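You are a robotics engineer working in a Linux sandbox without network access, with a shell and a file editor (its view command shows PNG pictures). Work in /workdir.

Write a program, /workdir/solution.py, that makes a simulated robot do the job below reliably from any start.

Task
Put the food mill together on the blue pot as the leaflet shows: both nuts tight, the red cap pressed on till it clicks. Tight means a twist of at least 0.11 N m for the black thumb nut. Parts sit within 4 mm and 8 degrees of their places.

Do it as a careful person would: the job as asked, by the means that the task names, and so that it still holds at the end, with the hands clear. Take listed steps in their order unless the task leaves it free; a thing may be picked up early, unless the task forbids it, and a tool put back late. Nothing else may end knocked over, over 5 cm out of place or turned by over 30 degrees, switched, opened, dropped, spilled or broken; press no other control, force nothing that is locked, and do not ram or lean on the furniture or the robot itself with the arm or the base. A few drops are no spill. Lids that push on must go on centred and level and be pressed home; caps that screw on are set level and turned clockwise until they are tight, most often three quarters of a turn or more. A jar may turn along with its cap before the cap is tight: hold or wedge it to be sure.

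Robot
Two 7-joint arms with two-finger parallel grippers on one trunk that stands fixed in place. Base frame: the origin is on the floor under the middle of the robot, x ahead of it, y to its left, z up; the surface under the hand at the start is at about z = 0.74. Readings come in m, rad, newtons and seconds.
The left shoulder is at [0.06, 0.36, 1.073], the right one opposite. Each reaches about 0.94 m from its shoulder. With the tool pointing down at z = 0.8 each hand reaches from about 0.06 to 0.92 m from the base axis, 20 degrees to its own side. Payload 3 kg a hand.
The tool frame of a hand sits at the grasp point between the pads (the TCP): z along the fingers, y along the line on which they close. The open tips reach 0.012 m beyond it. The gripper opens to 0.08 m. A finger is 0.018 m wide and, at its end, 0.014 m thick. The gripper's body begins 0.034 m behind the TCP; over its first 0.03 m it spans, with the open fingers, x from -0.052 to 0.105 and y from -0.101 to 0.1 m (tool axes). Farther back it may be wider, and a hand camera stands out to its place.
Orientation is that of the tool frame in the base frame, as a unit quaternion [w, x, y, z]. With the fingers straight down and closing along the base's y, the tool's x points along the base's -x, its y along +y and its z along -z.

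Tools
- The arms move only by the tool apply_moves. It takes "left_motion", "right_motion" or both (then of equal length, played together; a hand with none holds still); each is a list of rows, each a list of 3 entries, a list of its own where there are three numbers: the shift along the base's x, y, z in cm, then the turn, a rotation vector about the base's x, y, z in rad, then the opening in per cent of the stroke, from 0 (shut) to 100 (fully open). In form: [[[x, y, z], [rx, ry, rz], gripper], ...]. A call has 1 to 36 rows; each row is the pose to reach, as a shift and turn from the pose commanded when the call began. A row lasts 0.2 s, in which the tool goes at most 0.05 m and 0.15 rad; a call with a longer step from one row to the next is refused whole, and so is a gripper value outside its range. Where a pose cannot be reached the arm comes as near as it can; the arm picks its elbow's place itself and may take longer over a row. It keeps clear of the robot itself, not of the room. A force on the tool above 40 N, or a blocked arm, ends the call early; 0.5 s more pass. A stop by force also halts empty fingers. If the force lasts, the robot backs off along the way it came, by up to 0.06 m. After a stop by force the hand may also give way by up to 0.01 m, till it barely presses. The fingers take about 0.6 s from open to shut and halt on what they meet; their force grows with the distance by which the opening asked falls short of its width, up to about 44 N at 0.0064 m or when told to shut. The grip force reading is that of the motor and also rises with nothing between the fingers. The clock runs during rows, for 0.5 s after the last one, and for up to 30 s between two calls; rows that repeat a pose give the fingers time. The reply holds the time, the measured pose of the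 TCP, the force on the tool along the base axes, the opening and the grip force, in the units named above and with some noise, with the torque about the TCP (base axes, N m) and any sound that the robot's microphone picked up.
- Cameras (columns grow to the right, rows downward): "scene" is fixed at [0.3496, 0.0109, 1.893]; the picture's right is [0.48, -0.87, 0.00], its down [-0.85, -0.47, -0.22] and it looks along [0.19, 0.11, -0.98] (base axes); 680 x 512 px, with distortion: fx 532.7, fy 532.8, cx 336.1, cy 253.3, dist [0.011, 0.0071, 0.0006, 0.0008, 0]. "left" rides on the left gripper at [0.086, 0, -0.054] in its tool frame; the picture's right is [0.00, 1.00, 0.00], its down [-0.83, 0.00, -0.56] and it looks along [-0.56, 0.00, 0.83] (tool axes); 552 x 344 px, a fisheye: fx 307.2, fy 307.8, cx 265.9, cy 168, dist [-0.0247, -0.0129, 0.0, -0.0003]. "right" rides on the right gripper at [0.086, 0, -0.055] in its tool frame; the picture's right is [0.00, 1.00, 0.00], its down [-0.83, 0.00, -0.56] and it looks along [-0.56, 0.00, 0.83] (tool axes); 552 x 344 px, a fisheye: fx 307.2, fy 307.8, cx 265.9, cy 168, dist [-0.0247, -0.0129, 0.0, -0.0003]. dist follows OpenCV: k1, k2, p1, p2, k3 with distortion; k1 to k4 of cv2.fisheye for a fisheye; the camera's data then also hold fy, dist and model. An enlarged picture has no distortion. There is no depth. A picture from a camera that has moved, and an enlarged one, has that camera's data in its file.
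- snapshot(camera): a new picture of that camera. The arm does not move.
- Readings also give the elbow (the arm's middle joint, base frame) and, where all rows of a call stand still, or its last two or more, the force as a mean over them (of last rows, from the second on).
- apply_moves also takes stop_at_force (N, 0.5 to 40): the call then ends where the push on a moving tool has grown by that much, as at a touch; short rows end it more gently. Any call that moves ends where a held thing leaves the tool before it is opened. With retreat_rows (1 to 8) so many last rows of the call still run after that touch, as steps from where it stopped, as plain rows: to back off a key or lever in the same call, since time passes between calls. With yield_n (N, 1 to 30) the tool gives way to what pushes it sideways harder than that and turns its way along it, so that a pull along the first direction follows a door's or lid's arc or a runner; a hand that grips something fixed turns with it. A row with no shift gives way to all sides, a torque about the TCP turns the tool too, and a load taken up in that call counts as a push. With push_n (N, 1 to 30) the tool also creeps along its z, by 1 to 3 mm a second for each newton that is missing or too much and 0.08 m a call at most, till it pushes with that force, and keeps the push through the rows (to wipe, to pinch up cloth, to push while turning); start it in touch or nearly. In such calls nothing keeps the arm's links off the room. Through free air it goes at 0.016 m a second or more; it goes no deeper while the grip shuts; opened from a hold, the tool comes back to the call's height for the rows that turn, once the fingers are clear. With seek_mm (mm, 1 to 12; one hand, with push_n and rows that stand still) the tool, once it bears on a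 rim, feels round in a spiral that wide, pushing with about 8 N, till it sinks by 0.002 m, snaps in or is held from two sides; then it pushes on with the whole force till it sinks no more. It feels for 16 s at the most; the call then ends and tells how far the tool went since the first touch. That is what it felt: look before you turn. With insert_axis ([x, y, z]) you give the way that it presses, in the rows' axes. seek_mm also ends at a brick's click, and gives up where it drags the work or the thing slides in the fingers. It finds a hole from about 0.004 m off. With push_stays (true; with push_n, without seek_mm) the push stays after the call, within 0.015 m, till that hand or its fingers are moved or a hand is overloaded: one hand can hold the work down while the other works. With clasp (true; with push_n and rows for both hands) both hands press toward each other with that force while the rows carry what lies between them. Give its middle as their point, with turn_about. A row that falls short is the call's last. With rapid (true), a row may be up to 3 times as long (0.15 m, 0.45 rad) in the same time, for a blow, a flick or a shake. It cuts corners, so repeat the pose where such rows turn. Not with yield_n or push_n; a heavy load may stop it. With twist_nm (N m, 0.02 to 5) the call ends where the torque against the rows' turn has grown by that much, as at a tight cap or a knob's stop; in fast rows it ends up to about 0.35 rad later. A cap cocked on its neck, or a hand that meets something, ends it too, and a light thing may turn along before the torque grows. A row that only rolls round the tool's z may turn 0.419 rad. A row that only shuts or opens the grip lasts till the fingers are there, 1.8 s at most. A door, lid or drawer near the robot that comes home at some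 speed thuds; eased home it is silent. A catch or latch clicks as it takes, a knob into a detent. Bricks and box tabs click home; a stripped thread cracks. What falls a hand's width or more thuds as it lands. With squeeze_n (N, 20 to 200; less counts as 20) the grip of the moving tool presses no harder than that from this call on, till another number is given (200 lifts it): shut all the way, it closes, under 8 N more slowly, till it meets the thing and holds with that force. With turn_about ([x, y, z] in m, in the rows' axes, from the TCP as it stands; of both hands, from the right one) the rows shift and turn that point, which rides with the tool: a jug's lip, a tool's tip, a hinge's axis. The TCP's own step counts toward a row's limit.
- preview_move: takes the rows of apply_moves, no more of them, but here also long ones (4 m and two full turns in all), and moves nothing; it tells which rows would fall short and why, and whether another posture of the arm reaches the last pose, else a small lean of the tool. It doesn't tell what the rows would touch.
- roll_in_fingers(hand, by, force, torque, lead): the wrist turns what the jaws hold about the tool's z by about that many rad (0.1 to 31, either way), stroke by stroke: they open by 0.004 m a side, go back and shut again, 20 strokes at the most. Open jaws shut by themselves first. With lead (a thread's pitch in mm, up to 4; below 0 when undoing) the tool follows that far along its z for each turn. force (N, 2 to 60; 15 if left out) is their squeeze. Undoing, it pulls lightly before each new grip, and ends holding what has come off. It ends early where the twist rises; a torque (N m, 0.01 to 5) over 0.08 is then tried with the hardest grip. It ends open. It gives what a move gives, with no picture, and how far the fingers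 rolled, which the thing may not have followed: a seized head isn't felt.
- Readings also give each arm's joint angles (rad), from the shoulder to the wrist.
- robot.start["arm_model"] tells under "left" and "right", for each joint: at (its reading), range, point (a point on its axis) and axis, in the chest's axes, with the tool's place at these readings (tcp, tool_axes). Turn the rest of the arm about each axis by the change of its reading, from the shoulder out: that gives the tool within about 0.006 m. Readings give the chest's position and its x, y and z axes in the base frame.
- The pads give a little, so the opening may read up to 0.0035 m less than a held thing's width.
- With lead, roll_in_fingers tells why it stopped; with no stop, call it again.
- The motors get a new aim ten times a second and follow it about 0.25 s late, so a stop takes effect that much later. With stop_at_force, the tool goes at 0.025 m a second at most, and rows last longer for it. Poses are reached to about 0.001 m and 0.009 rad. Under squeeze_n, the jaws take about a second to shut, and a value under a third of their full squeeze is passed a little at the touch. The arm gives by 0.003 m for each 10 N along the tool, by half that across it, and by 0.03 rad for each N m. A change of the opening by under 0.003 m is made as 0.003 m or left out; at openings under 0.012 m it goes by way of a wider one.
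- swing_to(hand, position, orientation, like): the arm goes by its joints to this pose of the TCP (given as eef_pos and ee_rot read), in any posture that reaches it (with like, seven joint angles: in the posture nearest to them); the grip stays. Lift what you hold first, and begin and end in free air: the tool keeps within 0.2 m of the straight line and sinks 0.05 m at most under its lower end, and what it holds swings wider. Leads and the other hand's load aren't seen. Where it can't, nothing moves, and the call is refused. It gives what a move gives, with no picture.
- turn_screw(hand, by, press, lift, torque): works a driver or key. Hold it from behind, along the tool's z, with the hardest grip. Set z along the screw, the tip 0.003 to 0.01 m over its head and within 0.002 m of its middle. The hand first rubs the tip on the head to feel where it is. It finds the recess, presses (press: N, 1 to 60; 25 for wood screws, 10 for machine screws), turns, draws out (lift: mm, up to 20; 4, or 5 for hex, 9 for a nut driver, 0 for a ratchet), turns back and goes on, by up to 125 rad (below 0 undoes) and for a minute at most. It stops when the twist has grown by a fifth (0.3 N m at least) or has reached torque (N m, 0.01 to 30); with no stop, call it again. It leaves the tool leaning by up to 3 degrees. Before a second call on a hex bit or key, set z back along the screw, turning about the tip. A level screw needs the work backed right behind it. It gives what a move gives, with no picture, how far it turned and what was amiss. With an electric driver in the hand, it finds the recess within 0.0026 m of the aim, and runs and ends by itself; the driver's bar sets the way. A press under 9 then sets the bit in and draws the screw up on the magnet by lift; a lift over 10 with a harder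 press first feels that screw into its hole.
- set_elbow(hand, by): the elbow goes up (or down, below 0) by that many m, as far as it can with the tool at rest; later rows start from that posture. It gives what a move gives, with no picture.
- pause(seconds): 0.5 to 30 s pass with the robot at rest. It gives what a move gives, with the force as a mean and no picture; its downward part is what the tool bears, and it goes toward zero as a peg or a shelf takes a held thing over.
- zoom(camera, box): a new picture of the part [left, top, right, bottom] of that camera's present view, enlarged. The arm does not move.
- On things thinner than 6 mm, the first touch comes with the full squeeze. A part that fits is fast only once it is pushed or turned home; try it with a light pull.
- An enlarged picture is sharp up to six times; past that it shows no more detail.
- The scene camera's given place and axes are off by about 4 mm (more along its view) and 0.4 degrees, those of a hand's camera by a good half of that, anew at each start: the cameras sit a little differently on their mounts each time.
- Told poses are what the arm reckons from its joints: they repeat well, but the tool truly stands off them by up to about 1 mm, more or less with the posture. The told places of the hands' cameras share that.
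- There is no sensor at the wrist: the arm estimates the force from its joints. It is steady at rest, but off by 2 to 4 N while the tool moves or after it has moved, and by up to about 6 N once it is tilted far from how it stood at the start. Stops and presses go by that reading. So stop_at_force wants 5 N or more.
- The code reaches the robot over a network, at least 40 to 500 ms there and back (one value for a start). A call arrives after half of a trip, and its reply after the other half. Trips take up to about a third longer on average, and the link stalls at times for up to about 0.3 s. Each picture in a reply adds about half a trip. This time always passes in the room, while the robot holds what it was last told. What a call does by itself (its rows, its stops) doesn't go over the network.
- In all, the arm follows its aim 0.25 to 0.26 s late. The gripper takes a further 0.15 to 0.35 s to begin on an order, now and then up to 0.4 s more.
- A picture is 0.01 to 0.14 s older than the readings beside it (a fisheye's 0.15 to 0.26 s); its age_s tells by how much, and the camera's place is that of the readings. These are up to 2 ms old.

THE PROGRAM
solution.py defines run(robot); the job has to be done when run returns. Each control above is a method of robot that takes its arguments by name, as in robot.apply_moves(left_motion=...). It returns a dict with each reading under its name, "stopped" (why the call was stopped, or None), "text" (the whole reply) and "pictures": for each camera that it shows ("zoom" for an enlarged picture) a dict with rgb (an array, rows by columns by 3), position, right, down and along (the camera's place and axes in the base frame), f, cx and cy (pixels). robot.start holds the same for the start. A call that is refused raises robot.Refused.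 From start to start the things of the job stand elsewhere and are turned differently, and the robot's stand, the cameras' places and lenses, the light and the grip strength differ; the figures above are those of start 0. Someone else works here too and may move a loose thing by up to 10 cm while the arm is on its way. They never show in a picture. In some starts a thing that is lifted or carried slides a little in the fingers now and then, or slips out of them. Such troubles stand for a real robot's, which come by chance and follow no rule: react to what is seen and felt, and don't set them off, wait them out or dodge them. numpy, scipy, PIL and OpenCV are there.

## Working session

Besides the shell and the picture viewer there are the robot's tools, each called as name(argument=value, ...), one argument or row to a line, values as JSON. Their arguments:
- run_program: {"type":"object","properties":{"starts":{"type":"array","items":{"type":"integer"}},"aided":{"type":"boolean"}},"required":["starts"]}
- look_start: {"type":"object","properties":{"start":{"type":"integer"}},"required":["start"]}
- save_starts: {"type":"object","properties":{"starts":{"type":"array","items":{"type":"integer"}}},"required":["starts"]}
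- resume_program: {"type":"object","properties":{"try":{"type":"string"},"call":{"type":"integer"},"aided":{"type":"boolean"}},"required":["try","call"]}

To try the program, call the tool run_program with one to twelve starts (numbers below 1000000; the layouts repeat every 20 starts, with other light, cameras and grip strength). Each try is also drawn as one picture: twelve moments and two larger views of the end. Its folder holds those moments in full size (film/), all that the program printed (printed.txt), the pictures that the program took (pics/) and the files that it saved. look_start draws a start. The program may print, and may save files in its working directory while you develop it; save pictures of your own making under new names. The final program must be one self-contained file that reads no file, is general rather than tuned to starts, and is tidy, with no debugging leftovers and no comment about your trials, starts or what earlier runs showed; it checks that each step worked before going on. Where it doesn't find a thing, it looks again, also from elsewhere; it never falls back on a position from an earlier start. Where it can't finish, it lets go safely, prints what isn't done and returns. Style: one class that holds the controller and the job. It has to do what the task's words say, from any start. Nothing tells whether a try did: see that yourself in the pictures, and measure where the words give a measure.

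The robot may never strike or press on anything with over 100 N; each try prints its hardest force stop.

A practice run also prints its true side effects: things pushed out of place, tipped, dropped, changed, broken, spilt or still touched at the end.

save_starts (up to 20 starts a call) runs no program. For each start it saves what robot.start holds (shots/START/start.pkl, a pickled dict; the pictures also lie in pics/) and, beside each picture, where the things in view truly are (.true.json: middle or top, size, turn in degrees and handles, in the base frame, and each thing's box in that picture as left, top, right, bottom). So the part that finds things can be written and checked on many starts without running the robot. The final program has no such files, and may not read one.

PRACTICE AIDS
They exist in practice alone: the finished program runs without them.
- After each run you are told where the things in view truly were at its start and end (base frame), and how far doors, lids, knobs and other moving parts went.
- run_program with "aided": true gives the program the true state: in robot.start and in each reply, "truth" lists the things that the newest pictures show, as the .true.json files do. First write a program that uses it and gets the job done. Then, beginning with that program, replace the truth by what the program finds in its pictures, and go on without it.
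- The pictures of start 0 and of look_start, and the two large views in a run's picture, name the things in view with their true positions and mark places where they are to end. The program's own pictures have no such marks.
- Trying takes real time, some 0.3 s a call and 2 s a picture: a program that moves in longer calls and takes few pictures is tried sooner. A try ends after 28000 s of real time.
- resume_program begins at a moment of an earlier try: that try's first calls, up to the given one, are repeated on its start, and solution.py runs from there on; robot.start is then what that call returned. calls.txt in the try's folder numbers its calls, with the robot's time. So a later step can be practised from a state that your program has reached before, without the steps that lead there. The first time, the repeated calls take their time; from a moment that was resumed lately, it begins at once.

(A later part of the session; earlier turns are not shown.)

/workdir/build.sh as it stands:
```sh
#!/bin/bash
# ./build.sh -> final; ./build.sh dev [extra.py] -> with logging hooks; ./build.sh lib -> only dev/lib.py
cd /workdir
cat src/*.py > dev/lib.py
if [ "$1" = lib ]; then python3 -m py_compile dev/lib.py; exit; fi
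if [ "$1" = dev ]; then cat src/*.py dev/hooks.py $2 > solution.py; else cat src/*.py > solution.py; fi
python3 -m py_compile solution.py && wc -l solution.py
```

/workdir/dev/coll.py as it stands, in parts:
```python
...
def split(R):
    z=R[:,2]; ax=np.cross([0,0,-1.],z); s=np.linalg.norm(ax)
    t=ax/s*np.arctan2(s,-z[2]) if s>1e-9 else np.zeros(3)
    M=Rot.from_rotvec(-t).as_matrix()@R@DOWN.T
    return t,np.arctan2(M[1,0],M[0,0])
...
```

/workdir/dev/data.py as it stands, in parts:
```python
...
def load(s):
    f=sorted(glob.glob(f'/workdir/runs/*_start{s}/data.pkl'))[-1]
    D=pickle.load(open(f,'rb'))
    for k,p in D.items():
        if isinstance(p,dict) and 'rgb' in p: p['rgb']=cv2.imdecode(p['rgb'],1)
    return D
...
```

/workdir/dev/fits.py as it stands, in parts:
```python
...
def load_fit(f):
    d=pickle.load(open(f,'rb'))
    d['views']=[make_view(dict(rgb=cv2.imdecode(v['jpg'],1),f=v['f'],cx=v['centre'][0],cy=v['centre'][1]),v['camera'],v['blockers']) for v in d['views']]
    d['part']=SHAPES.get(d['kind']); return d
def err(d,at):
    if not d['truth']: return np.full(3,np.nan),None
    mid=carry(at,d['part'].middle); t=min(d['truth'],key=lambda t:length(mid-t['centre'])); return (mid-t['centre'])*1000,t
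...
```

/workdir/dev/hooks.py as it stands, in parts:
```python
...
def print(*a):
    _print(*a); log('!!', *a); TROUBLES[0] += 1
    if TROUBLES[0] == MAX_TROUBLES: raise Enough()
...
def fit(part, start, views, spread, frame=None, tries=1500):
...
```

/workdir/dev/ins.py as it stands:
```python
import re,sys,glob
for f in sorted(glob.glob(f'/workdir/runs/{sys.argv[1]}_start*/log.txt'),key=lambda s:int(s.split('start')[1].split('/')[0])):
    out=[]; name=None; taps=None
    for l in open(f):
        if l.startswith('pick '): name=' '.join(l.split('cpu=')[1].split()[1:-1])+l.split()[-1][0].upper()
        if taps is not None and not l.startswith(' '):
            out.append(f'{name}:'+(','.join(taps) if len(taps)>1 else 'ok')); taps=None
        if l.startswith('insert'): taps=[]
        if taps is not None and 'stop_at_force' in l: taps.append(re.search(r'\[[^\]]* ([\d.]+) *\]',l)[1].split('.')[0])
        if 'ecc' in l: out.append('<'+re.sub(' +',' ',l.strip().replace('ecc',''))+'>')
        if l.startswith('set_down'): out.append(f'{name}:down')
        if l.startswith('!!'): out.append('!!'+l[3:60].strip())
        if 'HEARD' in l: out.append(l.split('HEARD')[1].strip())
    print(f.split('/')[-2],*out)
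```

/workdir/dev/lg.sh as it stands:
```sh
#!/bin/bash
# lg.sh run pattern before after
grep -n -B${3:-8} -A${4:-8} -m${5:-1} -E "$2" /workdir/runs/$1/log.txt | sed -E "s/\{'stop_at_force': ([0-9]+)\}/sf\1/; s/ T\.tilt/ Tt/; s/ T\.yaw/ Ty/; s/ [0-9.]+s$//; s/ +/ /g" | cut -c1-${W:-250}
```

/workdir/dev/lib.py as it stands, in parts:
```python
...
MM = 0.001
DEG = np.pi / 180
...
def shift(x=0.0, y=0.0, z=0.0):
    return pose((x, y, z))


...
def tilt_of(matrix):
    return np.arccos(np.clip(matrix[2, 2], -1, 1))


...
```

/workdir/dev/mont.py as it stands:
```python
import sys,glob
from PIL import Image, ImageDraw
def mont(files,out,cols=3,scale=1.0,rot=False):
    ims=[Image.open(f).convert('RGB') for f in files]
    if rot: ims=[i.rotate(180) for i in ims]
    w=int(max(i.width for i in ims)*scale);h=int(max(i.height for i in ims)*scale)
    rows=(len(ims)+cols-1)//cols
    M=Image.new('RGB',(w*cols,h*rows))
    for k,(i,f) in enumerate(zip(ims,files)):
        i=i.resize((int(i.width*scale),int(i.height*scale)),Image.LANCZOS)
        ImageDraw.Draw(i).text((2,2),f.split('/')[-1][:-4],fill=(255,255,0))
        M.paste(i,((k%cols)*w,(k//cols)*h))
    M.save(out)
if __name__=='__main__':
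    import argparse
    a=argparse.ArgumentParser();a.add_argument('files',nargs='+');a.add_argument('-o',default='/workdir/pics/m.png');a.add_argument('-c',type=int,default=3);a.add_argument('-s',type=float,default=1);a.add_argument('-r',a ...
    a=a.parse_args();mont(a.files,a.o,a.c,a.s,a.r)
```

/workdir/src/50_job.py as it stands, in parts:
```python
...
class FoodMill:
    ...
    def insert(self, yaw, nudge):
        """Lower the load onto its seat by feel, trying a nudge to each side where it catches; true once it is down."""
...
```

```bash
cd /workdir && W=330 dev/lg.sh 023_start6 '^!!' 14 6 2; cat runs/023_start6/printed.txt | head -20
```

```text
124- fit70 #193 bar q=0.97 at [566. 158.5 899.4] moved [-0.1 -0.1 -0. ] tilt 0.1 yaw 51.5 err [ 0. -0.5 -0.6] Tt 0 Ty 52.0
125- fit71 #193 bar q=0.97 at [566. 158.5 899.4] moved [-0.1 -0.1 -0. ] tilt 0.1 yaw 51.5 err [ 0. -0.5 -0.6] Tt 0 Ty 52.0
126- fit72 #193 bar q=0.94 at [565.7 158.1 899.1] moved [-0.4 -0.5 -0.2] tilt 0.2 yaw 51.5 err [-0.3 -0.9 -0.9] Tt 0 Ty 52.0
127- fit73 #194 hopper q=0.95 at [564.6 159.8 799. ] moved [ 0. -0. 0.1] tilt 0.1 yaw 51.3 err [-0.3 -0.2 -1.5] Tt 0 Ty -127.0
128- fit74 #196 paddle q=0.80 at [565.7 158.7 806.4] moved [ 0. -0. -0.1] tilt 0.2 yaw 52.6 err [-0.2 -0.3 -0.6] Tt 0 Ty -127.0
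129- ecc [ 1.1 -1.2]
130-insert #196 t=288.2 cpu=39 0.931 0.0007
131- #198 t=295.3 l [565.6 157.7 893.6] w 0.0218 F [2.1, 1.9, 0.8] M [-0.15, 0.17, 0.02] sf6 STOP stopped in row 10 (left hand): the force on the tool changed by as much as was a
132- #203 t=303.8 l [566. 158.6 885.7] w 0.0218 F [1.1, 0.7, -1.5] M [-0.04, 0.06, -0.04] sf6 STOP stopped in row 13 (left hand): the force on the tool changed by as much as was a
133- #206 t=308.8 l [564.8 158.1 883.9] w 0.0218 F [0.6, 1.4, 0.7] M [-0.04, -0.04, -0.05] sf6 STOP stopped in row 8 (left hand): the force on the tool changed by as much as was as
134- #208 t=312.0 l [565.8 158.6 883.7] w 0.0218 F [-1.1, 0.9, 1.2] M [0.05, -0.08, -0.03] sf6 STOP stopped in row 6 (left hand): the force on the tool changed by as much as was as
135- #213 t=319.1 l [565.4 158. 883.9] w 0.0218 F [-0.4, -0.1, -0.4] M [0.19, -0.2, -0.02] sf6 STOP stopped in row 6 (left hand): the force on the tool changed by as much as was as
136- #217 t=324.9 l [565.5 158.7 883.8] w 0.0218 F [0.3, 0.3, 1.1] M [0.04, -0.15, 0.03] sf6 STOP stopped in row 6 (left hand): the force on the tool changed by as much as was as
137- #219 t=328.4 l [566.1 157.7 883.7] w 0.0218 F [0.5, 1.4, -0.8] M [-0.08, 0.0, 0.01] sf6 STOP stopped in row 7 (left hand): the force on the tool changed by as much as was as
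138:!! bar: the bar won't go into its place
139-recover #220 t=329.7 cpu=39
140-set_down #220 t=329.7 cpu=39
141- #222 t=339.1 l [345.5 495.8 760.4] w 0.0218 F [1.4, 0.0, 1.6] M [-0.1, 0.02, 0.08] sf6 STOP stopped in row 24 (left hand): the force on the tool changed by as much as was a
142-release #222 t=339.1 cpu=39
143-find_mill #224 t=342.4 cpu=39
144- fit75 #226 hopper q=0.90 at [565.7 159.2 797.9] moved [ 1.1 -0.6 -1.1] tilt 0.2 yaw 52.1 err [ 0.7 -0.7 -2.6] Tt 0 Ty -128.0
--
227- fit126 #332 nut q=0.41 at [ 303.4 -207.4 755.8] moved [ 1.1 -5.7 0.8] tilt 111.1 yaw 82.0 err [-1.8 -2.4 0.9] Tt 90 Ty -87.0
228- fit127 #332 nut q=0.38 at [ 303.8 -206.6 754.8] moved [-4.2 -2.6 -0.2] tilt 114.4 yaw 73.5 err [-1.2 -1.9 -0.5] Tt 90 Ty -87.0
229- fit128 #332 nut q=0.27 at [ 314.1 -199.3 749.8] moved [ 0.5 2.3 -5.2] tilt 109.7 yaw 168.4 err [-1.1 0.6 -4.9] Tt 90 Ty -87.0
230- fit129 #332 nut q=0.76 at [ 316.3 -197.9 752. ] moved [ 0.3 -1.9 -3. ] tilt 90.2 yaw 168.9 err [ 0.3 -0.3 -0. ] Tt 90 Ty -87.0
231- fit130 #332 nut q=0.36 at [ 315.4 -195.4 748.3] moved [ 1.7 -5.1 -6.7] tilt 66.0 yaw -151.2 err [ 0.4 0.5 -0.4] Tt 90 Ty -87.0
232- fit131 #332 nut q=0.42 at [ 309.1 -189.4 746.1] moved [ 1.1 -1.4 -8.9] tilt 65.1 yaw -102.2 err [ 0.3 1.3 -2.5] Tt 90 Ty -87.0
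233- fit132 #332 nut q=0.36 at [ 303.7 -197.4 749.6] moved [ 1.3 -7.1 -5.4] tilt 66.7 yaw -21.5 err [ 2.8 -1.3 0.8] Tt 90 Ty -87.0
234-plan_fitting #332 t=674.2 cpu=65 nut 2
235-plan_transfer #332 t=674.2 cpu=65 nut 2
236- -> left pitch/yaw at pick [ 2. -38.1 0. ] -177 goal (array([ 520. , -200. , 743.9]), 30)
237-pick #332 t=674.2 cpu=67 nut 2 left
238- #334 t=684.7 r [ 360.1 -629.7 1060. ] w 0.0795 F [-0.5, 1.2, -0.9] M [-0.26, -0.1, -0.12] {'hand': 'right', 'position': [0.36, -0.63, 1.06], 'orientation': [0.0, 0.0, 1.0, 0.0], 'like': [-0.73, -0.5, 0.0, 2.5, 0.0, 1.15, -0.73]} 
239- #335 t=688.4 l [332.4 342.2 995.5] w 0.0587 F [-0.7, 0.4, -0.3] M [0.08, -0.12, -0.2] left hand out of reach, approached as far as the arm can: row 9 (row 9: joint 2, 4 at its end (1 is at the shoulder); short by 0.012 m and 0.035 rad)
240- #336 t=689.3 l [332.9 339.6 994.4] w 0.0587 F [1.1, 0.8, -1.6] M [0.02, 0.05, -0.16] left hand out of reach, approached as far as the arm can: row 1 (row 1: the arm would meet the robot's body; short by 0.031 m and 0.122 rad)
241:!! nut 2: the left arm fell short
242-recover #336 t=689.3 cpu=67
243-find_mill #336 t=689.3 cpu=67
244- fit133 #338 hopper q=0.94 at [565.7 159.5 798.1] moved [0.1 0.2 0.1] tilt 0.0 yaw 52.0 err [ 0.7 -0.5 -2.4] Tt 0 Ty -129.0
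245-install #338 t=691.9 cpu=67 nut 2 J [[-1.438, -1.251, 1.325], [-0.84, -0.429, 0.099]]
246- #340 t=698.6 l [ 360.6 629.9 1060.1] w 0.0799 F [0.6, 1.9, 0.0] M [-0.13, -0.12, -0.07] {'hand': 'left', 'position': [0.36, 0.63, 1.06], 'orientation': [0.0, 0.0, 1.0, 0.0], 'like': [-0.73, -0.5, 0.0, 2.5, 0.0, 1.15, -0.73]} 
247- fit134 #342 nut q=0.80 at [ 316.4 -197.4 751.8] moved [ 0.1 0.6 -0.2] tilt 90.1 yaw 168.2 err [ 0.4 0.2 -0.2] Tt 90 Ty -87.0
bar: the bar won't go into its place
nut 2: the left arm fell short
nut 2: the left arm fell short
nut 2: the left arm fell short
nut 2: the left arm fell short
end t=767.0 calls=366 cpu=76 real=866
```

```bash
cd /workdir && W=400 dev/lg.sh 023_start9 '^!!' 14 6 1; head -3 runs/023_start9/log.txt | cut -c1-600; grep -n "'pot'" runs/023_start9/log.txt | cut -c1-700; ls runs/023_start9 | head -5; ls shots | head -30
```

```text
108-centre_paddle #156 t=243.6 cpu=33
109- fit58 #158 hopper q=0.94 at [663.3 233.8 799.2] moved [-0.3 -0.4 0.1] tilt 0.2 yaw 93.3 err [ 0.3 0.7 -1.3] Tt 0 Ty -87.0
110- fit59 #160 paddle q=0.87 at [663.2 234.6 807.8] moved [0.3 0.4 0.1] tilt 0.2 yaw 92.9 err [0.3 1.4 0.8] Tt 0 Ty 93.0
111- fit60 #162 hopper q=0.88 at [663.4 234.1 799.4] moved [0.2 0.3 0.1] tilt 0.3 yaw 93.3 err [ 0.5 0.8 -1.1] Tt 0 Ty -87.0
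112- fit61 #164 paddle q=0.91 at [663.2 234.5 807.8] moved [ 0. -0. 0.] tilt 0.2 yaw 92.9 err [0.3 1.3 0.8] Tt 0 Ty 93.0
113- fit62 #166 hopper q=0.91 at [663.4 233.9 799.3] moved [-0. -0.2 -0.1] tilt 0.3 yaw 93.3 err [ 0.4 0.7 -1.2] Tt 0 Ty -87.0
114- fit63 #168 paddle q=0.90 at [663.2 234.5 807.8] moved [-0. -0. 0.] tilt 0.2 yaw 93.0 err [0.2 1.3 0.8] Tt 0 Ty 93.0
115- #170 t=258.8 l [663.4 234.7 883.7] w 0.023 F [-2.2, 1.2, -0.5] M [-0.27, -0.06, 0.21] sf8 
116-drag_to_middle #171 t=260.0 cpu=37 left
117- ecc drag [-0.2 0.6]
118- ecc after [0. 0.]
119- fit64 #179 bar q=0.92 at [588.1 399.9 739.4] moved [ 2.1 -0.1 -0.6] tilt 3.0 yaw 9.4 err [ 1.9 -0.2 -5.7] Tt 14 Ty -171.0
120-plan_fitting #179 t=271.2 cpu=37 bar
121-plan_transfer #179 t=271.2 cpu=37 bar
122:!! bar: no hand can take the bar
123-recover #179 t=271.2 cpu=37
124-find_mill #179 t=271.2 cpu=37
125- fit65 #181 hopper q=0.99 at [663.6 233.2 797.9] moved [ 0.3 -0.7 -1.4] tilt 0.2 yaw 93.3 err [ 0.6 0.4 -2.6] Tt 0 Ty -87.0
126-install #181 t=273.9 cpu=38 bar J [[0.017, 0.236, 0.206], [-0.035, -0.539, -0.648]]
127-centre_paddle #181 t=273.9 cpu=38
128- fit66 #183 hopper q=0.93 at [663.2 233.6 799. ] moved [-0.4 0.3 1.2] tilt 0.1 yaw 93.2 err [ 0.3 0.5 -1.5] Tt 0 Ty -87.0
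survey #0 t=0 cpu=0
  fit1 #4 fingers q=0.97 at [ 458.3 -321.5 1038.4] moved [ 0.2 -2.1  0.8] tilt 158.1 yaw -0.2  0.3s
  fit2 #19 fingers q=0.99 at [ 460.9  122.3 1031.4] moved [ 2.5  2.  -5.4] tilt 158.1 yaw -0.1  0.3s
4:    {'leaflet': [914.0, 340.0, 740.0], 'hopper': [642.0, 590.0, 740.0], 'pot': [662.0, 232.0, 740.0], 'bar': [586.0, 400.0, 740.0], 'crank': [596.0, -54.0, 748.0], 'disc': [696.0, -198.0, 748.0], 'cap': [488.0, -104.0, 744.0], 'nut 1': [524.0, 168.0, 744.0], 'nut 2': [498.0, -42.0, 744.0], 'paddle': [754.0, 64.0, 746.0], 'sleeve': [564.0, -136.0, 748.0], 'bush': [726.0, 14.0, 748.0]} 60
calls.txt
film
film.png
fit001_fingers.jpg
fit001_fingers.pkl
0
1
10
11
12
13
14
15
16
17
18
19
2
3
4
5
6
7
8
9
```

```bash
cd /workdir && python3 dev/mont.py runs/023_start9/fit064_bar.jpg shots/9/pics/*scene.png -c 2 -s 1 ; ls shots/9/pics; python3 - <<'E'
import json,glob
for s in range(20):
    f=glob.glob(f'/workdir/shots/{s}/pics/*scene.true.json')[0]
    d=json.load(open(f))
    d=d if isinstance(d,list) else d.get('things',d)
    print(s,[(t['name'].split()[-1],t.get('tilt')) for t in d if t.get('tilt')])
E
```

```text
000_left.json
000_left.png
000_left.true.json
000_right.json
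000_right.png
000_right.true.json
000_scene.json
000_scene.png
000_scene.true.json
0 [('disc', 7), ('paddle', 25)]
1 [('disc', 9)]
2 []
3 [('disc', 9)]
4 []
5 [('paddle', 4)]
6 [('nut', 90)]
7 [('paddle', 12), ('bar', 2)]
8 []
9 [('disc', 7), ('paddle', 22), ('bar', 14)]
10 [('paddle', 12)]
11 [('disc', 6), ('paddle', 19), ('nut', 90)]
12 [('paddle', 23)]
13 []
14 [('paddle', 19), ('bar', 11)]
15 [('disc', 9), ('bar', 15)]
16 [('paddle', 26)]
17 [('disc', 9)]
18 []
19 [('paddle', 25)]
```

View /workdir/pics/m.png

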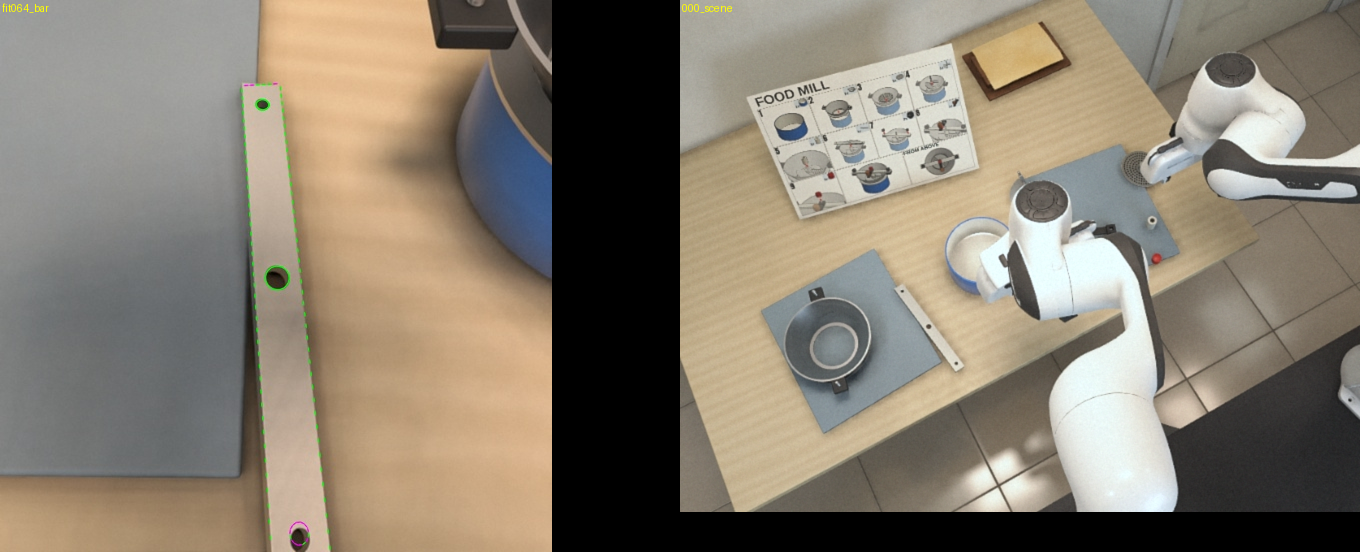

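```bash
cd /workdir && grep -l "slipped" runs/0*/log.txt; for r in $(grep -l "slipped" runs/0*/log.txt); do d=$(basename $(dirname $r)); echo == $d; W=260 dev/lg.sh $d 'slipped' 4 5 2; done | head -90
```

```text
runs/018_start1/log.txt
runs/018_start6/log.txt
runs/023_start11/log.txt
runs/023_start3/log.txt
== 018_start1
90-pick #160 t=249.5 cpu=24 bar left
91- fit41 #162 bar q=1.00 at [485.7 470. 747.4] moved [-0.6 -0.2 -0. ] tilt 0.2 yaw 105.9 err [-0.3 0. -0.6] Tt 0 Ty -74.0
92- #164 t=257.9 l [485.6 469.9 761.4] w 0.038 F [-0.4, 1.6, 0.7] M [-0.14, -0.12, -0.14] sf8 
93-line_up #166 t=260.7 cpu=25 1.063 J [[-0.326, 0.311, 0.059], [-0.094, -0.52, -0.597]]
94:!! bar: the bar slipped out of the fingers
95-install #168 t=265.1 cpu=25 bar J [[-0.082, 0.318, 0.311], [-0.096, -0.52, -0.597]]
96-survey #168 t=265.1 cpu=25 -0.03
97- {'pot': [645.0, 172.0, 740.0], 'hopper': [645.0, 171.0, 799.0], 'disc': [646.0, 171.0, 803.0], 'paddle': [645.0, 171.0, 807.0], 'sleeve': [646.0, 170.0, 831.0], 'leaflet': [836.0, 280.0, 740.0], 'bar': [580.0, 276.0, 740.0], 'crank': [620.0, -148.0, 748.0]
98- fit42 #202 bar q=1.00 at [579.8 276. 739.4] moved [-0.2 0. -0.6] tilt 1.1 yaw 25.4 err [-0.1 -0. -0.6] Tt 0 Ty -155.0
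99-plan_fitting #202 t=310.7 cpu=30 bar
== 018_start6
26- -> right pitch/yaw at pick [0. 0. 0.] 60 goal 30
27-pick #64 t=96.8 cpu=12 disc right
28- fit13 #66 disc q=0.98 at [ 606.7 -228.5 747.8] moved [-0.2 -0.4 -0.2] tilt 0.4 yaw -0.0 err [-0.3 0.5 -0.2] Tt 0 Ty 152.0
29- #68 t=105.7 r [ 608. -226.8 770.2] w 0.033 F [-0.3, 1.2, 1.1] M [-0.19, -0.1, -0.01] sf8 
30:!! disc: the disc slipped out of the fingers
31-install #71 t=110.2 cpu=12 disc J [[-0.328, -0.457, -0.38], [0.213, 0.503, 0.023]]
32-survey #71 t=110.2 cpu=12 -0.03
33- {'pot': [565.0, 160.0, 740.0], 'hopper': [566.0, 160.0, 798.0], 'leaflet': [738.0, 148.0, 740.0], 'bar': [344.0, 496.0, 748.0], 'crank': [468.0, -106.0, 748.0], 'disc': [606.0, -228.0, 748.0], 'cap': [568.0, -332.0, 744.0], 'nut 1': [652.0, -60.0, 744.0], 
34- fit14 #105 disc q=0.98 at [ 605.9 -228.1 747.9] moved [-0.1 -0.1 -0.1] tilt 0.5 yaw 0.0 err [ 0. 0.9 -0.1] Tt 0 Ty 153.0
35-plan_fitting #105 t=161.3 cpu=18 disc
--
54-pick #128 t=195.7 cpu=22 paddle right
55- fit23 #130 paddle q=0.91 at [559.6 -59.4 750.6] moved [ 0.1 -0. 0. ] tilt 0.0 yaw 89.8 err [-0.4 0.6 -0.4] Tt 0 Ty -90.0
56- #132 t=204.1 r [561. -57.1 807.9] w 0.0251 F [-0.1, 0.2, 0.8] M [-0.24, -0.13, 0.04] sf8 
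57-line_up #134 t=206.9 cpu=22 1.052 J [[-0.508, -0.429, -0.213], [0.503, 0.468, 0.04]]
58:!! paddle: the paddle slipped out of the fingers
59-install #136 t=210.3 cpu=22 paddle J [[-0.508, -0.429, -0.213], [0.572, 0.351, 0.072]]
60-survey #136 t=210.3 cpu=22 -0.03
61- {'pot': [565.0, 160.0, 740.0], 'hopper': [565.0, 162.0, 799.0], 'disc': [566.0, 163.0, 801.0], 'leaflet': [738.0, 146.0, 740.0], 'bar': [344.0, 494.0, 748.0], 'crank': [468.0, -106.0, 748.0], 'cap': [568.0, -332.0, 744.0], 'nut 1': [652.0, -60.0, 744.0], '
62- fit24 #170 paddle q=0.96 at [558.7 -58.6 750.6] moved [ 0.7 -0.6 -0.4] tilt 0.2 yaw 92.7 err [-0.2 0.4 -0.4] Tt 0 Ty -87.0
63-plan_fitting #170 t=259.0 cpu=29 paddle
== 023_start11
33- fit17 #65 disc q=0.98 at [ 789.6 -261.1 744.5] moved [-0.2 0.4 -0.1] tilt 5.8 yaw 0.0 err [-0.3 0. -0.6] Tt 6 Ty -26.0
34- #67 t=106.6 r [ 791.1 -261.7 766.9] w 0.033 F [1.2, -1.7, -0.2] M [0.25, -0.01, 0.11] sf8 
35-set_down #69 t=109.5 cpu=17
36- #71 t=114.3 r [ 621.3 -118. 777.9] w 0.0 F [0.7, -1.2, 0.3] M [0.24, 0.17, 0.18] sf6 STOP stopped in row 7 (right hand): the held thing left the tool; the commanded pose 
37:!! disc: the disc slipped out of the fingers
38-recover #71 t=114.3 cpu=17
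39-find_mill #72 t=115.6 cpu=17
40- fit18 #75 hopper q=0.90 at [748.4 263.6 797.8] moved [-0.5 0.3 0.1] tilt 0.4 yaw 66.5 err [-0.4 0.5 -2.7] Tt 0 Ty -113.0
41-install #75 t=123.2 cpu=18 disc J [[0.08, 0.485, 0.077], [-0.307, -0.461, -0.4]]
42- fit19 #78 disc q=0.01 at [ 788. -263.5 743. ] moved [-1.6 -2.4 -1.5] tilt 5.8 yaw 0.0 err [ 166. -143.4 -5.1] Tt 0 Ty 6.0
== 023_start3
33- fit18 #67 disc q=0.99 at [ 682.6 -338.4 747.9] moved [-0. 0.1 0.2] tilt 9.0 yaw -0.0 err [0. 0.6 0.7] Tt 9 Ty 116.0
34- #69 t=110.0 r [ 688.8 -336.2 770.4] w 0.0331 F [-1.0, 1.1, 1.1] M [-0.15, -0.08, -0.11] sf8 
35-line_up #71 t=112.8 cpu=16 0.785 J [[-0.12, -0.511, -0.569], [0.028, 0.698, 0.01]]
36- #72 t=114.5 r [ 681.1 -313.2 910.4] w 0.0 F [-0.3, 2.3, 0.3] M [-0.24, -0.12, -0.06] STOP stopped in row 4 (right hand): the held thing left the tool; the commanded pose 
37:!! disc: the disc slipped out of the fingers
38-recover #72 t=114.5 cpu=16
39-find_mill #73 t=115.8 cpu=16
40- fit19 #75 hopper q=0.89 at [595.4 44.9 798.3] moved [-0.3 0.3 0.3] tilt 0.1 yaw 59.3 err [-0.5 0. -2.2] Tt 0 Ty 60.0
41-install #75 t=118.8 cpu=16 disc J [[-0.12, -0.511, -0.569], [0.485, 0.408, 0.194]]
42- fit20 #77 disc q=0.99 at [ 685.8 -335.9 747.3] moved [ 3.2 2.5 -0.6] tilt 8.4 yaw -0.0 err [-0.9 1.1 0.2] Tt 8 Ty 114.0
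--
233-pick #331 t=839.6 cpu=63 crank right
234- fit132 #333 crank q=0.86 at [ 532.6 -253.9 749.3] moved [ 1.8 -0.5 0.5] tilt 0.6 yaw 153.0 err [0.8 0.2 1. ] Tt 0 Ty 153.0
235- #335 t=849.7 r [ 533.2 -254.5 764.5] w 0.035 F [-0.2, 1.2, 0.4] M [0.0, 0.06, -0.05] sf8 
236- #337 t=852.7 r [ 532.5 -254. 794.2] w 0.0 F [-0.7, 0.8, -1.0] M [-0.05, 0.05, -0.03] STOP stopped in row 4 (right hand): the held thing left the tool; the commanded pose 
237:!! crank: the crank slipped out of the fingers
238-recover #337 t=852.7 cpu=63
239-find_mill #338 t=854.0 cpu=63
240- fit133 #340 hopper q=0.97 at [595.5 42.8 798.3] moved [ 0.6 -0.3 0.1] tilt 0.2 yaw 57.6 err [-0.5 0.9 -2.2] Tt 0 Ty 58.0
241-install #340 t=858.7 cpu=63 crank J [[-0.475, -0.44, -0.244], [0.646, 0.394, 0.0]]
242- fit134 #342 crank q=0.93 at [ 533. -251.6 748.8] moved [ 0.4 2.3 -0.5] tilt 0.1 yaw 154.8 err [-1. -0.3 0.8] Tt 0 Ty 154.0
```

```bash
cd /workdir && grep -n -E "^tighten|'by'|^!!" runs/023_start10/log.txt | cut -c1-420 | sed -E "s/\{'hand[^}]*\}//" | head -40
```

```text
161:tighten #238 t=340.6 cpu=50 nut 1
166:    #248 t=418.2 l [643.9 189.4 887.4] w 0.0363 F [-0.9, 1.5, 0.0] M [-0.18, 0.05, 0.0]  fingers rolled: 18.85 | strokes: 7
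167:    #249 t=481.6 l [643.1 189.5 885.3] w 0.0376 F [-0.7, 0.8, 0.5] M [-0.04, 0.19, 0.05]  fingers rolled: 15.708 | strokes: 6
168:    #250 t=517.0 l [642.2 190.  884.9] w 0.037 F [-2.3, 2.0, -1.0] M [-0.4, 0.01, -0.12]  fingers rolled: 3.211 | strokes: 4 | stopped: the twist at the wrist rose to the torque asked for | STOP the twist at the wrist rose to the torque asked for
169:    #251 t=531.5 l [644.2 190.4 885.2] w 0.0359 F [-1.7, 1.7, -0.3] M [-0.37, -0.02, -0.06]  fingers rolled: 0.628 | strokes: 2 | stopped: the twist at the wrist rose to the torque asked for | STOP the twist at the wrist rose to the torque asked for
170:    #252 t=545.8 l [645.3 188.7 885. ] w 0.0359 F [-0.9, 0.6, 0.1] M [-0.17, 0.23, 0.07]  fingers rolled: 0.524 | strokes: 2 | stopped: the twist at the wrist rose to the torque asked for | STOP the twist at the wrist rose to the torque asked for
171:    #253 t=570.5 l [648.6 189.2 885.9] w 0.0357 F [-1.9, 0.7, 0.8] M [-0.15, -0.09, 0.17]  fingers rolled: 1.117 | strokes: 3 | stopped: the twist at the wrist rose to the torque asked for | STOP the twist at the wrist rose to the torque asked for
180:!! nut 1: nut 1 isn't tight on the bar
184:tighten #268 t=586.2 cpu=55 nut 1
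189:    #278 t=613.0 l [653.8 183.  883.2] w 0.037 F [-1.9, 0.8, 0.0] M [-0.15, -0.13, 0.14]  fingers rolled: 0.035 | strokes: 2 | stopped: the twist at the wrist rose to the torque asked for | STOP the twist at the wrist rose to the torque asked for
224:tighten #320 t=676.0 cpu=66 nut 2
229:    #330 t=753.7 r [549.6  17.3 887.1] w 0.0376 F [0.2, -1.4, 0.3] M [0.06, -0.05, 0.02]  fingers rolled: 18.85 | strokes: 7
230:    #331 t=817.5 r [550.5  16.2 886.1] w 0.0374 F [1.1, 0.2, 0.5] M [-0.07, 0.13, 0.07]  fingers rolled: 15.708 | strokes: 6
231:    #332 t=852.8 r [550.   17.6 885.4] w 0.037 F [0.8, -0.1, -0.8] M [-0.17, 0.11, -0.01]  fingers rolled: 3.229 | strokes: 4 | stopped: the twist at the wrist rose to the torque asked for | STOP the twist at the wrist rose to the torque asked for
232:    #333 t=865.2 r [549.9  17.8 885.5] w 0.0359 F [1.0, -0.2, 1.2] M [-0.11, 0.13, -0.06]  fingers rolled: 0.035 | strokes: 2 | stopped: the twist at the wrist rose to the torque asked for | STOP the twist at the wrist rose to the torque asked for
241:!! nut 2: nut 2 isn't tight on the bar
245:tighten #348 t=881.5 cpu=71 nut 2
250:    #358 t=924.3 r [549.6  21.3 883.9] w 0.0 F [-0.7, -1.3, -0.1] M [-0.02, -0.15, 0.01]  fingers rolled: 1.955 | strokes: 3 | stopped: the grip shut on nothing | STOP the grip shut on nothing
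251:    #359 t=926.4 r [549.6  21.3 883.9] w 0.0 F [-0.7, -1.5, -0.2] M [0.01, -0.15, 0.01]  fingers rolled: 0.0 | strokes: 0 | stopped: the jaws are shut, and hold nothing | STOP the jaws are shut, and hold nothing
252:    #360 t=928.6 r [549.6  21.3 883.9] w 0.0 F [-0.8, -1.4, -0.1] M [0.0, -0.14, 0.02]  fingers rolled: 0.0 | strokes: 0 | stopped: the jaws are shut, and hold nothing | STOP the jaws are shut, and hold nothing
253:    #361 t=930.7 r [549.6  21.4 883.9] w 0.0 F [-0.8, -1.4, -0.2] M [0.01, -0.17, 0.02]  fingers rolled: 0.0 | strokes: 0 | stopped: the jaws are shut, and hold nothing | STOP the jaws are shut, and hold nothing
254:    #362 t=932.9 r [549.6  21.3 883.9] w 0.0 F [-0.7, -1.4, -0.3] M [0.0, -0.15, 0.02]  fingers rolled: 0.0 | strokes: 0 | stopped: the jaws are shut, and hold nothing | STOP the jaws are shut, and hold nothing
255:    #363 t=935.0 r [549.6  21.3 883.9] w 0.0 F [-0.7, -1.3, -0.2] M [0.01, -0.14, 0.0]  fingers rolled: 0.0 | strokes: 0 | stopped: the jaws are shut, and hold nothing | STOP the jaws are shut, and hold nothing
266:!! nut 2: the hopper is nowhere to be seen
271:!! nut 2: the hopper has come off its seat
275:tighten #437 t=1038.4 cpu=92 nut 2
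277:!! nut 2: the nut 2 is no longer where it was
278:!! end t=1046.7 calls=440 cpu=93 real=1139
```

```bash
cd /workdir && python3 dev/ins.py 023 | cut -c1-900
```

```text
023_start0 hopperL:ok discR:ok paddleL:down < [0.3 0.8]> paddleL:ok < drag [ 1.3 -0.2]> sleeveL:ok < drag [-0.5 1. ]> < after [0. 0.]> < [-0.4 0.2]> barR:ok nut 1R:ok nut 2L:ok crankR:ok capR:ok 'snap' !!end t=1110.0 calls=424 cpu=92 real=1161
023_start2 hopperL:ok discR:ok < [0.5 1.4]> paddleR:ok < drag [0.5 1.4]> sleeveR:ok < drag [-0.5 0.1]> < after [0. 0.]> < [ 0.8 -0.3]> barL:ok nut 1R:ok nut 2R:ok crankL:ok capR:ok 'snap' !!end t=954.6 calls=377 cpu=73 real=1012
023_start3 hopperL:ok !!disc: the disc slipped out of the fingers discR:ok < [0.1 1.1]> paddleL:ok < drag [-0.5 0.4]> sleeveR:ok < drag [-1.7 -1.1]> < after [0. 0.]> < [0.6 0.2]> barR:ok nut 1L:ok nut 2R:ok !!crank: the crank slipped out of the fingers crankR:ok capR:ok 'snap' !!end t=960.1 calls=403 cpu=74 real=1071
023_start5 hopperL:855,851 discR:down discL:ok < [ 0.3 -0.8]> paddleL:ok < drag [ 0.2 -0.6]> sleeveL:ok < drag [-0.9 -0.4]> < after [0. 0.]> < [1.1 0.2]> barL:ok nut 1L:ok !!nut 1: nut 1 isn't tight on the bar !!nut 2: the nut 2 is no longer where it was nut 2L:ok crankR:down crankL:ok capL:ok 'snap' !!end t=1204.5 calls=479 cpu=102 real=1258
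023_start6 hopperL:ok discR:ok < [0.5 0.6]> paddleR:ok < drag [0.4 0.7]> sleeveR:896,896,862 < drag [-0.5 0.6]> < after [0. 0.]> < [ 1.1 -1.2]> barL:893,885,883,883,883,883,883 !!bar: the bar won't go into its place barL:down < drag [ 0.5 -1.2]> < after [0. 0.]> < [ 1.4 -0.2]> barL:ok nut 1L:ok !!nut 2: the left arm fell short !!nut 2: the left arm fell short !!nut 2: the left arm fell short !!nut 2: the left arm fell short !!end t=767.0 calls=366 cpu=76 real=866
023_start7 hopperL:ok discR:ok < [-0.3 0.1]> paddleR:ok < drag [-0.1 -0.1]> sleeveR:ok < drag [-0.5 0.9]> < after [0. 0.]> < [ 0.2 -0.5]> barR:ok nut 1L:ok !!nut 1: nut 1 isn't tight on the bar !!nut 1: nut 1 isn't tight on the bar nut 2R:ok crankR:907,907,883 capR:ok 'snap' !!end t=976.0 calls=433 cpu=84 real=1074
023_start8 hopperL:ok discR:down discL:ok < [ 0.4 -0.3]> paddleL:ok < drag [-0.1 0.1]> sleeveL:ok < drag [-1.1 -0.7]> < after [0. 0.]> < [ 0.6 -0.3]> barL:ok !!nut 1: the fingers missed the nut 1 nut 1L:ok nut 2R:894,894,894,894,894,894,894 nut 2R:ok crankL:ok capL:908,898 'snap' !!end t=1028.4 calls=474 cpu=104 real=1202
023_start9 hopperL:ok discR:down discL:ok < [ 0.7 -0.1]> paddleL:ok < drag [ 0.6 -0. ]> sleeveL:ok < drag [-0.2 0.6]> < after [0. 0.]> !!bar: no hand can take the bar < after [0.4 0.1]> !!bar: no hand can take the bar < drag [ 0.5 -0.4]> < after [0. 0.]> !!bar: no hand can take the bar < after [ 0.3 -0.3]> !!bar: no hand can take the bar < after [0.5 0.1]> !!bar: no hand can take the bar !!end t=359.9 calls=252 cpu=61 real=454
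023_start10 hopperL:855,851 discR:ok < [0.6 0.6]> paddleR:ok < drag [1.1 0.5]> sleeveR:897,862 < drag [-0.1 0.6]> < after [0. 0.]> < [-0.4 0.7]> barL:ok nut 1L:ok !!nut 1: nut 1 isn't tight on the bar nut 2R:ok !!nut 2: nut 2 isn't tight on the bar !!nut 2: the hopper is nowhere to be seen !!nut 2: the hopper has come off its seat !!nut 2: the nut 2 is no longer where it was !!end t=1046.7 calls=440 cpu=93 real=1139
023_start11 hopperL:ok discR:down !!disc: the disc slipped out of the fingers discL:ok < [0. 0.8]> paddleL:ok < drag [0.1 1. ]> sleeveL:897,896,861 < drag [-0.6 -0.8]> < after [0. 0.]> < [ 0.3 -1.6]> barL:892,893,892,893,893,872 nut 1L:down nut 1L:ok nut 2L:ok crankR:down crankL:908,908,908,908,909,909,908 crankL:ok capL:ok 'snap' !!end t=1170.0 calls=520 cpu=102 real=1313
```

```bash
cd /workdir && for s in 0 2 6 11; do echo == $s; grep -E "^(centre_paddle|line_up|drag|insert|pick)| (hopper|paddle|disc) q=|ecc" runs/023_start$s/log.txt | awk '/^pick.*paddle/{p=1} /^pick.*nut/{p=0} p' | sed -E 's/ moved \[[^]]*\]//; s/ T\.tilt.*//; s/ +/ /g' | grep -v -E "^ fit.*moved" | cut -c1-130 | awk '/fit/{k=$3; last[k]=$0; n++; next} {for(k in last)print last[k]; delete last; print}' ; done
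```

```text
== 0
pick #88 t=155.3 cpu=24 paddle left
 fit35 #137 paddle q=0.96 at [517.4 346.2 747.5] tilt 12.2 yaw 145.7 err [-0.5 0.5 -0.4]
pick #137 t=257.8 cpu=35 paddle left
 fit36 #139 paddle q=0.95 at [517.9 346.3 747.8] tilt 12.1 yaw 145.4 err [-0.2 0.5 -0.2]
line_up #143 t=270.7 cpu=36 -2.215 J [[-0.316, 0.314, 0.342], [-0.059, -0.524, -0.625]]
 fit47 #155 hopper q=0.80 at [603.2 142.9 798.6] tilt 0.3 yaw 53.1 err [-0. -0.1 -1.9]
 fit48 #157 disc q=0.63 at [603.5 143.7 802.2] tilt 0.5 yaw 45.0 err [ 0.5 0.6 -0.8]
 fit46 #154 paddle q=0.99 at [603.5 144. 834.6] tilt 0.1 yaw -126.9 err [-0.6 -0.1 -0.4]
 ecc [0.3 0.8]
insert #157 t=284.4 cpu=40 -2.215 0.0007
drag_to_middle #163 t=300.1 cpu=40 left
 ecc drag [ 1.3 -0.2]
 fit49 #171 paddle q=0.82 at [602.6 144.1 806.5] tilt 1.0 yaw -127.5 err [-1.1 0.3 -0.5]
pick #173 t=315.0 cpu=43 sleeve left
line_up #179 t=328.4 cpu=43 -0.785 J [[-0.077, 0.278, 0.351], [-0.061, -0.524, -0.625]]
 fit60 #190 paddle q=0.85 at [602.3 143.8 806.5] tilt 0.2 yaw -126.6 err [-0.7 -0.4 -0.5]
insert #190 t=339.1 cpu=47 -0.785 0.0007
centre_paddle #199 t=361.8 cpu=47
 fit66 #209 hopper q=0.92 at [603.2 142.6 798.4] tilt 0.0 yaw 53.0 err [ 0.2 -0.4 -2.1]
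 fit67 #211 paddle q=0.85 at [602.6 143.7 806.4] tilt 0.2 yaw -126.7 err [-0.3 -0.4 -0.6]
drag_to_middle #214 t=382.7 cpu=52 left
 ecc drag [-0.5 1. ]
 ecc after [0. 0.]
pick #222 t=394.2 cpu=52 bar right
line_up #230 t=414.5 cpu=53 0.925 J [[-0.627, -0.431, -0.098], [0.965, 0.915, 0.15]]
 fit80 #242 hopper q=0.86 at [603.8 142.3 799.2] tilt 0.2 yaw 52.9 err [ 0.9 -0.5 -1.3]
 fit81 #244 paddle q=0.89 at [603.7 142.6 807.4] tilt 0.1 yaw -126.8 err [ 0.7 -1.3 0.4]
 ecc [-0.4 0.2]
insert #244 t=427.4 cpu=59 0.925 0.0007
== 2
pick #85 t=139.3 cpu=20 paddle right
 fit29 #87 paddle q=0.96 at [723.6 -6.6 740.3] tilt 0.2 yaw 81.0 err [0.5 0.4 0.3]
line_up #91 t=153.9 cpu=20 1.046 J [[-0.133, -0.508, -0.562], [0.208, 0.988, 0.415]]
 fit40 #103 hopper q=0.85 at [561.8 66.5 799.1] tilt 0.3 yaw 59.4 err [-0.3 0.5 -1.4]
 fit41 #105 disc q=0.48 at [562.3 67.8 802.1] tilt 0.7 yaw 45.4 err [ 0.4 0.8 -0.9]
 fit39 #102 paddle q=0.94 at [562.2 67.3 835.6] tilt 0.3 yaw 59.6 err [ 0.1 -0.5 0.6]
 ecc [0.5 1.4]
insert #105 t=164.7 cpu=25 1.046 0.0007
drag_to_middle #109 t=176.8 cpu=25 right
 ecc drag [0.5 1.4]
 fit42 #117 paddle q=0.79 at [561.3 66.6 807.9] tilt 0.1 yaw 58.9 err [-0.7 0.6 0.9]
pick #119 t=191.8 cpu=28 sleeve right
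line_up #125 t=204.8 cpu=28 1.309 J [[-0.134, -0.508, -0.56], [0.796, 0.452, -0.028]]
 fit53 #136 paddle q=0.77 at [561.7 67. 807. ] tilt 0.2 yaw 59.5 err [-0.3 0.9 0. ]
insert #136 t=214.9 cpu=31 1.309 0.0007
centre_paddle #145 t=236.9 cpu=32
 fit61 #155 hopper q=0.92 at [562.2 66.5 799.2] tilt 0.1 yaw 59.8 err [ 0.2 0.6 -1.3]
 fit62 #157 paddle q=0.73 at [561.6 66.7 807.2] tilt 0.0 yaw 59.2 err [-0.3 -0.3 0.2]
drag_to_middle #160 t=256.6 cpu=35 right
 ecc drag [-0.5 0.1]
 ecc after [0. 0.]
pick #169 t=271.5 cpu=36 bar left
line_up #175 t=284.0 cpu=36 1.044 J [[0.089, 0.244, -0.194], [-0.346, -0.459, -0.365]]
 fit75 #187 hopper q=0.95 at [561. 65.7 798.4] tilt 0.3 yaw 59.8 err [-0.9 -0.5 -2.1]
 fit76 #189 paddle q=0.79 at [561.8 65.4 805.8] tilt 0.3 yaw 59.2 err [-0.1 -0.8 -1.2]
 ecc [ 0.8 -0.3]
insert #189 t=296.5 cpu=42 1.044 0.0007
== 6
pick #86 t=133.2 cpu=20 paddle right
 fit29 #88 paddle q=0.92 at [559.5 -59.5 750.7] tilt 0.0 yaw 89.8 err [-0.5 0.5 -0.3]
line_up #92 t=144.7 cpu=20 0.94 J [[-0.328, -0.464, -0.38], [0.459, 0.464, 0.084]]
 fit40 #104 hopper q=0.88 at [564.8 161.7 799. ] tilt 0.1 yaw 53.0 err [-0.2 1.6 -1.5]
 fit41 #106 disc q=0.80 at [565.2 162.3 801.7] tilt 0.9 yaw 30.1 err [ 0.1 1.2 -1.3]
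 fit39 #103 paddle q=0.98 at [564.2 162.3 835. ] tilt 0.3 yaw 53.5 err [-0.7 0.2 0. ]
 ecc [0.5 0.6]
insert #106 t=155.1 cpu=25 0.94 0.0007
drag_to_middle #109 t=164.9 cpu=25 right
 ecc drag [0.4 0.7]
 fit42 #117 paddle q=0.88 at [564.2 161.1 807.5] tilt 0.2 yaw 52.6 err [-0.7 0.9 0.5]
pick #119 t=178.0 cpu=27 sleeve right
line_up #125 t=189.4 cpu=27 -0.262 J [[-0.33, -0.464, -0.38], [0.763, 0.555, 0.305]]
 fit53 #136 paddle q=0.77 at [564.7 160.8 807.4] tilt 0.0 yaw 52.7 err [-0.2 0.8 0.4]
insert #136 t=197.8 cpu=30 -0.262 0.0007
centre_paddle #152 t=230.4 cpu=30
 fit59 #163 hopper q=0.89 at [565.5 159.7 799. ] tilt 0.1 yaw 53.3 err [ 0.6 -0.3 -1.5]
 fit60 #165 paddle q=0.85 at [565.1 160.2 807.8] tilt 0.1 yaw 52.8 err [0.1 0.3 0.8]
drag_to_middle #168 t=253.3 cpu=34 left
 ecc drag [-0.5 0.6]
 ecc after [0. 0.]
pick #176 t=264.1 cpu=34 bar left
line_up #182 t=276.4 cpu=34 0.931 J [[0.113, 0.152, -0.389], [-0.129, -0.506, -0.567]]
 fit73 #194 hopper q=0.95 at [564.6 159.8 799. ] tilt 0.1 yaw 51.3 err [-0.3 -0.2 -1.5]
 fit74 #196 paddle q=0.80 at [565.7 158.7 806.4] tilt 0.2 yaw 52.6 err [-0.2 -0.3 -0.6]
 ecc [ 1.1 -1.2]
insert #196 t=288.2 cpu=39 0.931 0.0007
 fit75 #226 hopper q=0.90 at [565.7 159.2 797.9] tilt 0.2 yaw 52.1 err [ 0.7 -0.7 -2.6]
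centre_paddle #226 t=346.2 cpu=40
 fit80 #236 hopper q=0.94 at [565.5 159.7 799. ] tilt 0.1 yaw 52.1 err [ 0.5 -0.3 -1.5]
 fit81 #238 paddle q=0.66 at [566. 158.8 807.2] tilt 0.3 yaw 51.9 err [ 0.1 -0.4 0.2]
drag_to_middle #241 t=364.0 cpu=44 left
 ecc drag [ 0.5 -1.2]
 ecc after [0. 0.]
pick #249 t=375.1 cpu=44 bar left
line_up #255 t=387.4 cpu=45 0.91 J [[0.342, 0.182, -0.56], [-0.129, -0.508, -0.564]]
 fit94 #267 hopper q=0.95 at [564.5 159.6 798.8] tilt 0.1 yaw 52.3 err [-0.4 -0.4 -1.7]
 fit95 #269 paddle q=0.84 at [566. 159.7 806.8] tilt 0.2 yaw 51.9 err [ 0. -0.5 -0.2]
 ecc [ 1.4 -0.2]
insert #269 t=400.6 cpu=51 0.91 0.0007
== 11
pick #142 t=236.0 cpu=32 paddle left
 fit36 #144 paddle q=0.89 at [819.1 39.9 746. ] tilt 19.0 yaw 120.9 err [ 0.1 0.3 -0.4]
line_up #148 t=247.7 cpu=32 1.176 J [[0.215, 1.089, 0.291], [-0.703, -0.428, -0.03]]
 fit47 #160 hopper q=0.86 at [749. 262.7 798.8] tilt 0.3 yaw 66.7 err [-0.1 -0.4 -1.7]
 fit48 #162 disc q=0.68 at [749. 263.5 803. ] tilt 0.6 yaw 44.9 err [-0. 0.5 -0. ]
 fit46 #159 paddle q=0.92 at [750.1 263.7 834.1] tilt 0.1 yaw 66.6 err [ 0.1 0.8 -0.9]
 ecc [0. 0.8]
insert #162 t=258.1 cpu=37 1.176 0.0007
drag_to_middle #168 t=271.7 cpu=37 left
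 ecc drag [0.1 1. ]
 fit49 #173 paddle q=0.91 at [748.4 262.7 806.9] tilt 0.4 yaw 66.9 err [-0.9 0.7 -0.1]
pick #178 t=292.6 cpu=41 sleeve left
line_up #184 t=304.3 cpu=41 -2.094 J [[0.649, 0.808, -0.265], [-0.702, -0.428, -0.03]]
 fit71 #195 paddle q=0.74 at [748.5 262.4 806.6] tilt 0.4 yaw 67.1 err [-0.3 0.2 -0.4]
insert #195 t=315.4 cpu=44 -2.094 0.0007
centre_paddle #210 t=347.4 cpu=44
 fit77 #220 hopper q=0.91 at [748.9 263.2 798.6] tilt 0.3 yaw 66.5 err [ 0.1 0.1 -1.9]
 fit78 #222 paddle q=0.81 at [748.4 262.5 806.7] tilt 0.3 yaw 66.8 err [-0.5 0.3 -0.3]
drag_to_middle #225 t=364.6 cpu=49 left
 ecc drag [-0.6 -0.8]
 ecc after [0. 0.]
pick #230 t=371.2 cpu=49 bar left
line_up #236 t=383.8 cpu=49 1.161 J [[-0.464, 0.452, 0.14], [-0.7, -0.428, -0.031]]
 fit91 #248 hopper q=0.78 at [748.9 262.7 798.6] tilt 0.1 yaw 66.6 err [-0. -0.3 -1.9]
 fit92 #250 paddle q=0.68 at [749.6 261.8 805.8] tilt 0.7 yaw 67.3 err [ 0.4 -1.7 -1.2]
 ecc [ 0.3 -1.6]
insert #250 t=394.9 cpu=55 1.161 0.0007
```

```bash
cd /workdir && ./build.sh lib && cat > /tmp/a.py <<'E'
import sys; sys.path.insert(0,'/workdir/dev')
from fits import *
import time
for f in sorted(glob.glob('/workdir/runs/023_start9/fit*_bar.pkl'))+sorted(glob.glob('/workdir/runs/023_start7/fit*_bar.pkl'))[:1]+sorted(glob.glob('/workdir/runs/023_start2/fit*_bar.pkl'))[:1]:
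    d=load_fit(f); print(f[-25:], d['q'], err(d,d['at'])[0], d['truth'][0]['tilt'])
    for sp,tr in (([8*MM,8*MM,8*MM,18*DEG,18*DEG,15*DEG],15000),([5*MM,5*MM,8*MM,18*DEG,4*DEG,4*DEG],8000)):
        t=time.time(); at,q=fit(d['part'],d['start'],d['views'],sp,d['start']@shift(*d['part'].middle),tr)
        print('   ',round(q,2),err(d,at)[0],round(tilt_of(at)/DEG,1),round(time.time()-t,1))
E
python3 /tmp/a.py
```

```text
023_start9/fit064_bar.pkl 0.9191176470588235 [ 1.9 -0.2 -5.7] 14
    1.0 [ 0.1  0.4 -0.7] 13.3 0.3
    1.0 [ 0.1  0.4 -0.6] 13.3 0.2
023_start9/fit072_bar.pkl 0.924812030075188 [ 2.2 -0.1 -7.2] 14
    1.0 [-0.4  0.4 -0.7] 13.4 0.3
    1.0 [-0.3  0.4 -0.8] 13.3 0.2
023_start9/fit080_bar.pkl 0.9185185185185185 [ 2.3  0.2 -7.5] 14
    1.0 [-0.2  0.6 -0.7] 13.3 0.3
    1.0 [-0.2  0.6 -0.8] 13.3 0.2
023_start9/fit088_bar.pkl 0.9253731343283582 [ 2.2  0.  -7.3] 14
    1.0 [-0.5  0.4 -0.4] 13.4 0.3
    1.0 [-0.4  0.4 -0.5] 13.3 0.2
023_start9/fit096_bar.pkl 0.9111111111111111 [ 2.6  0.  -7.1] 14
    1.0 [ 0.1  0.4 -0.6] 13.3 0.3
    1.0 [ 0.1  0.4 -0.7] 13.2 0.2
023_start7/fit061_bar.pkl 1.0 [ 0.2 -0.4 -0.5] 2
    1.0 [ 0.2 -0.4 -0.5] 2.3 0.3
    1.0 [ 0.2 -0.4 -0.5] 2.3 0.2
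023_start2/fit063_bar.pkl 1.0 [-0.7 -1.1 -1.2] 0
    1.0 [-0.7 -1.  -1.2] 0.7 0.3
    1.0 [-0.7 -1.  -1.2] 0.7 0.2
```

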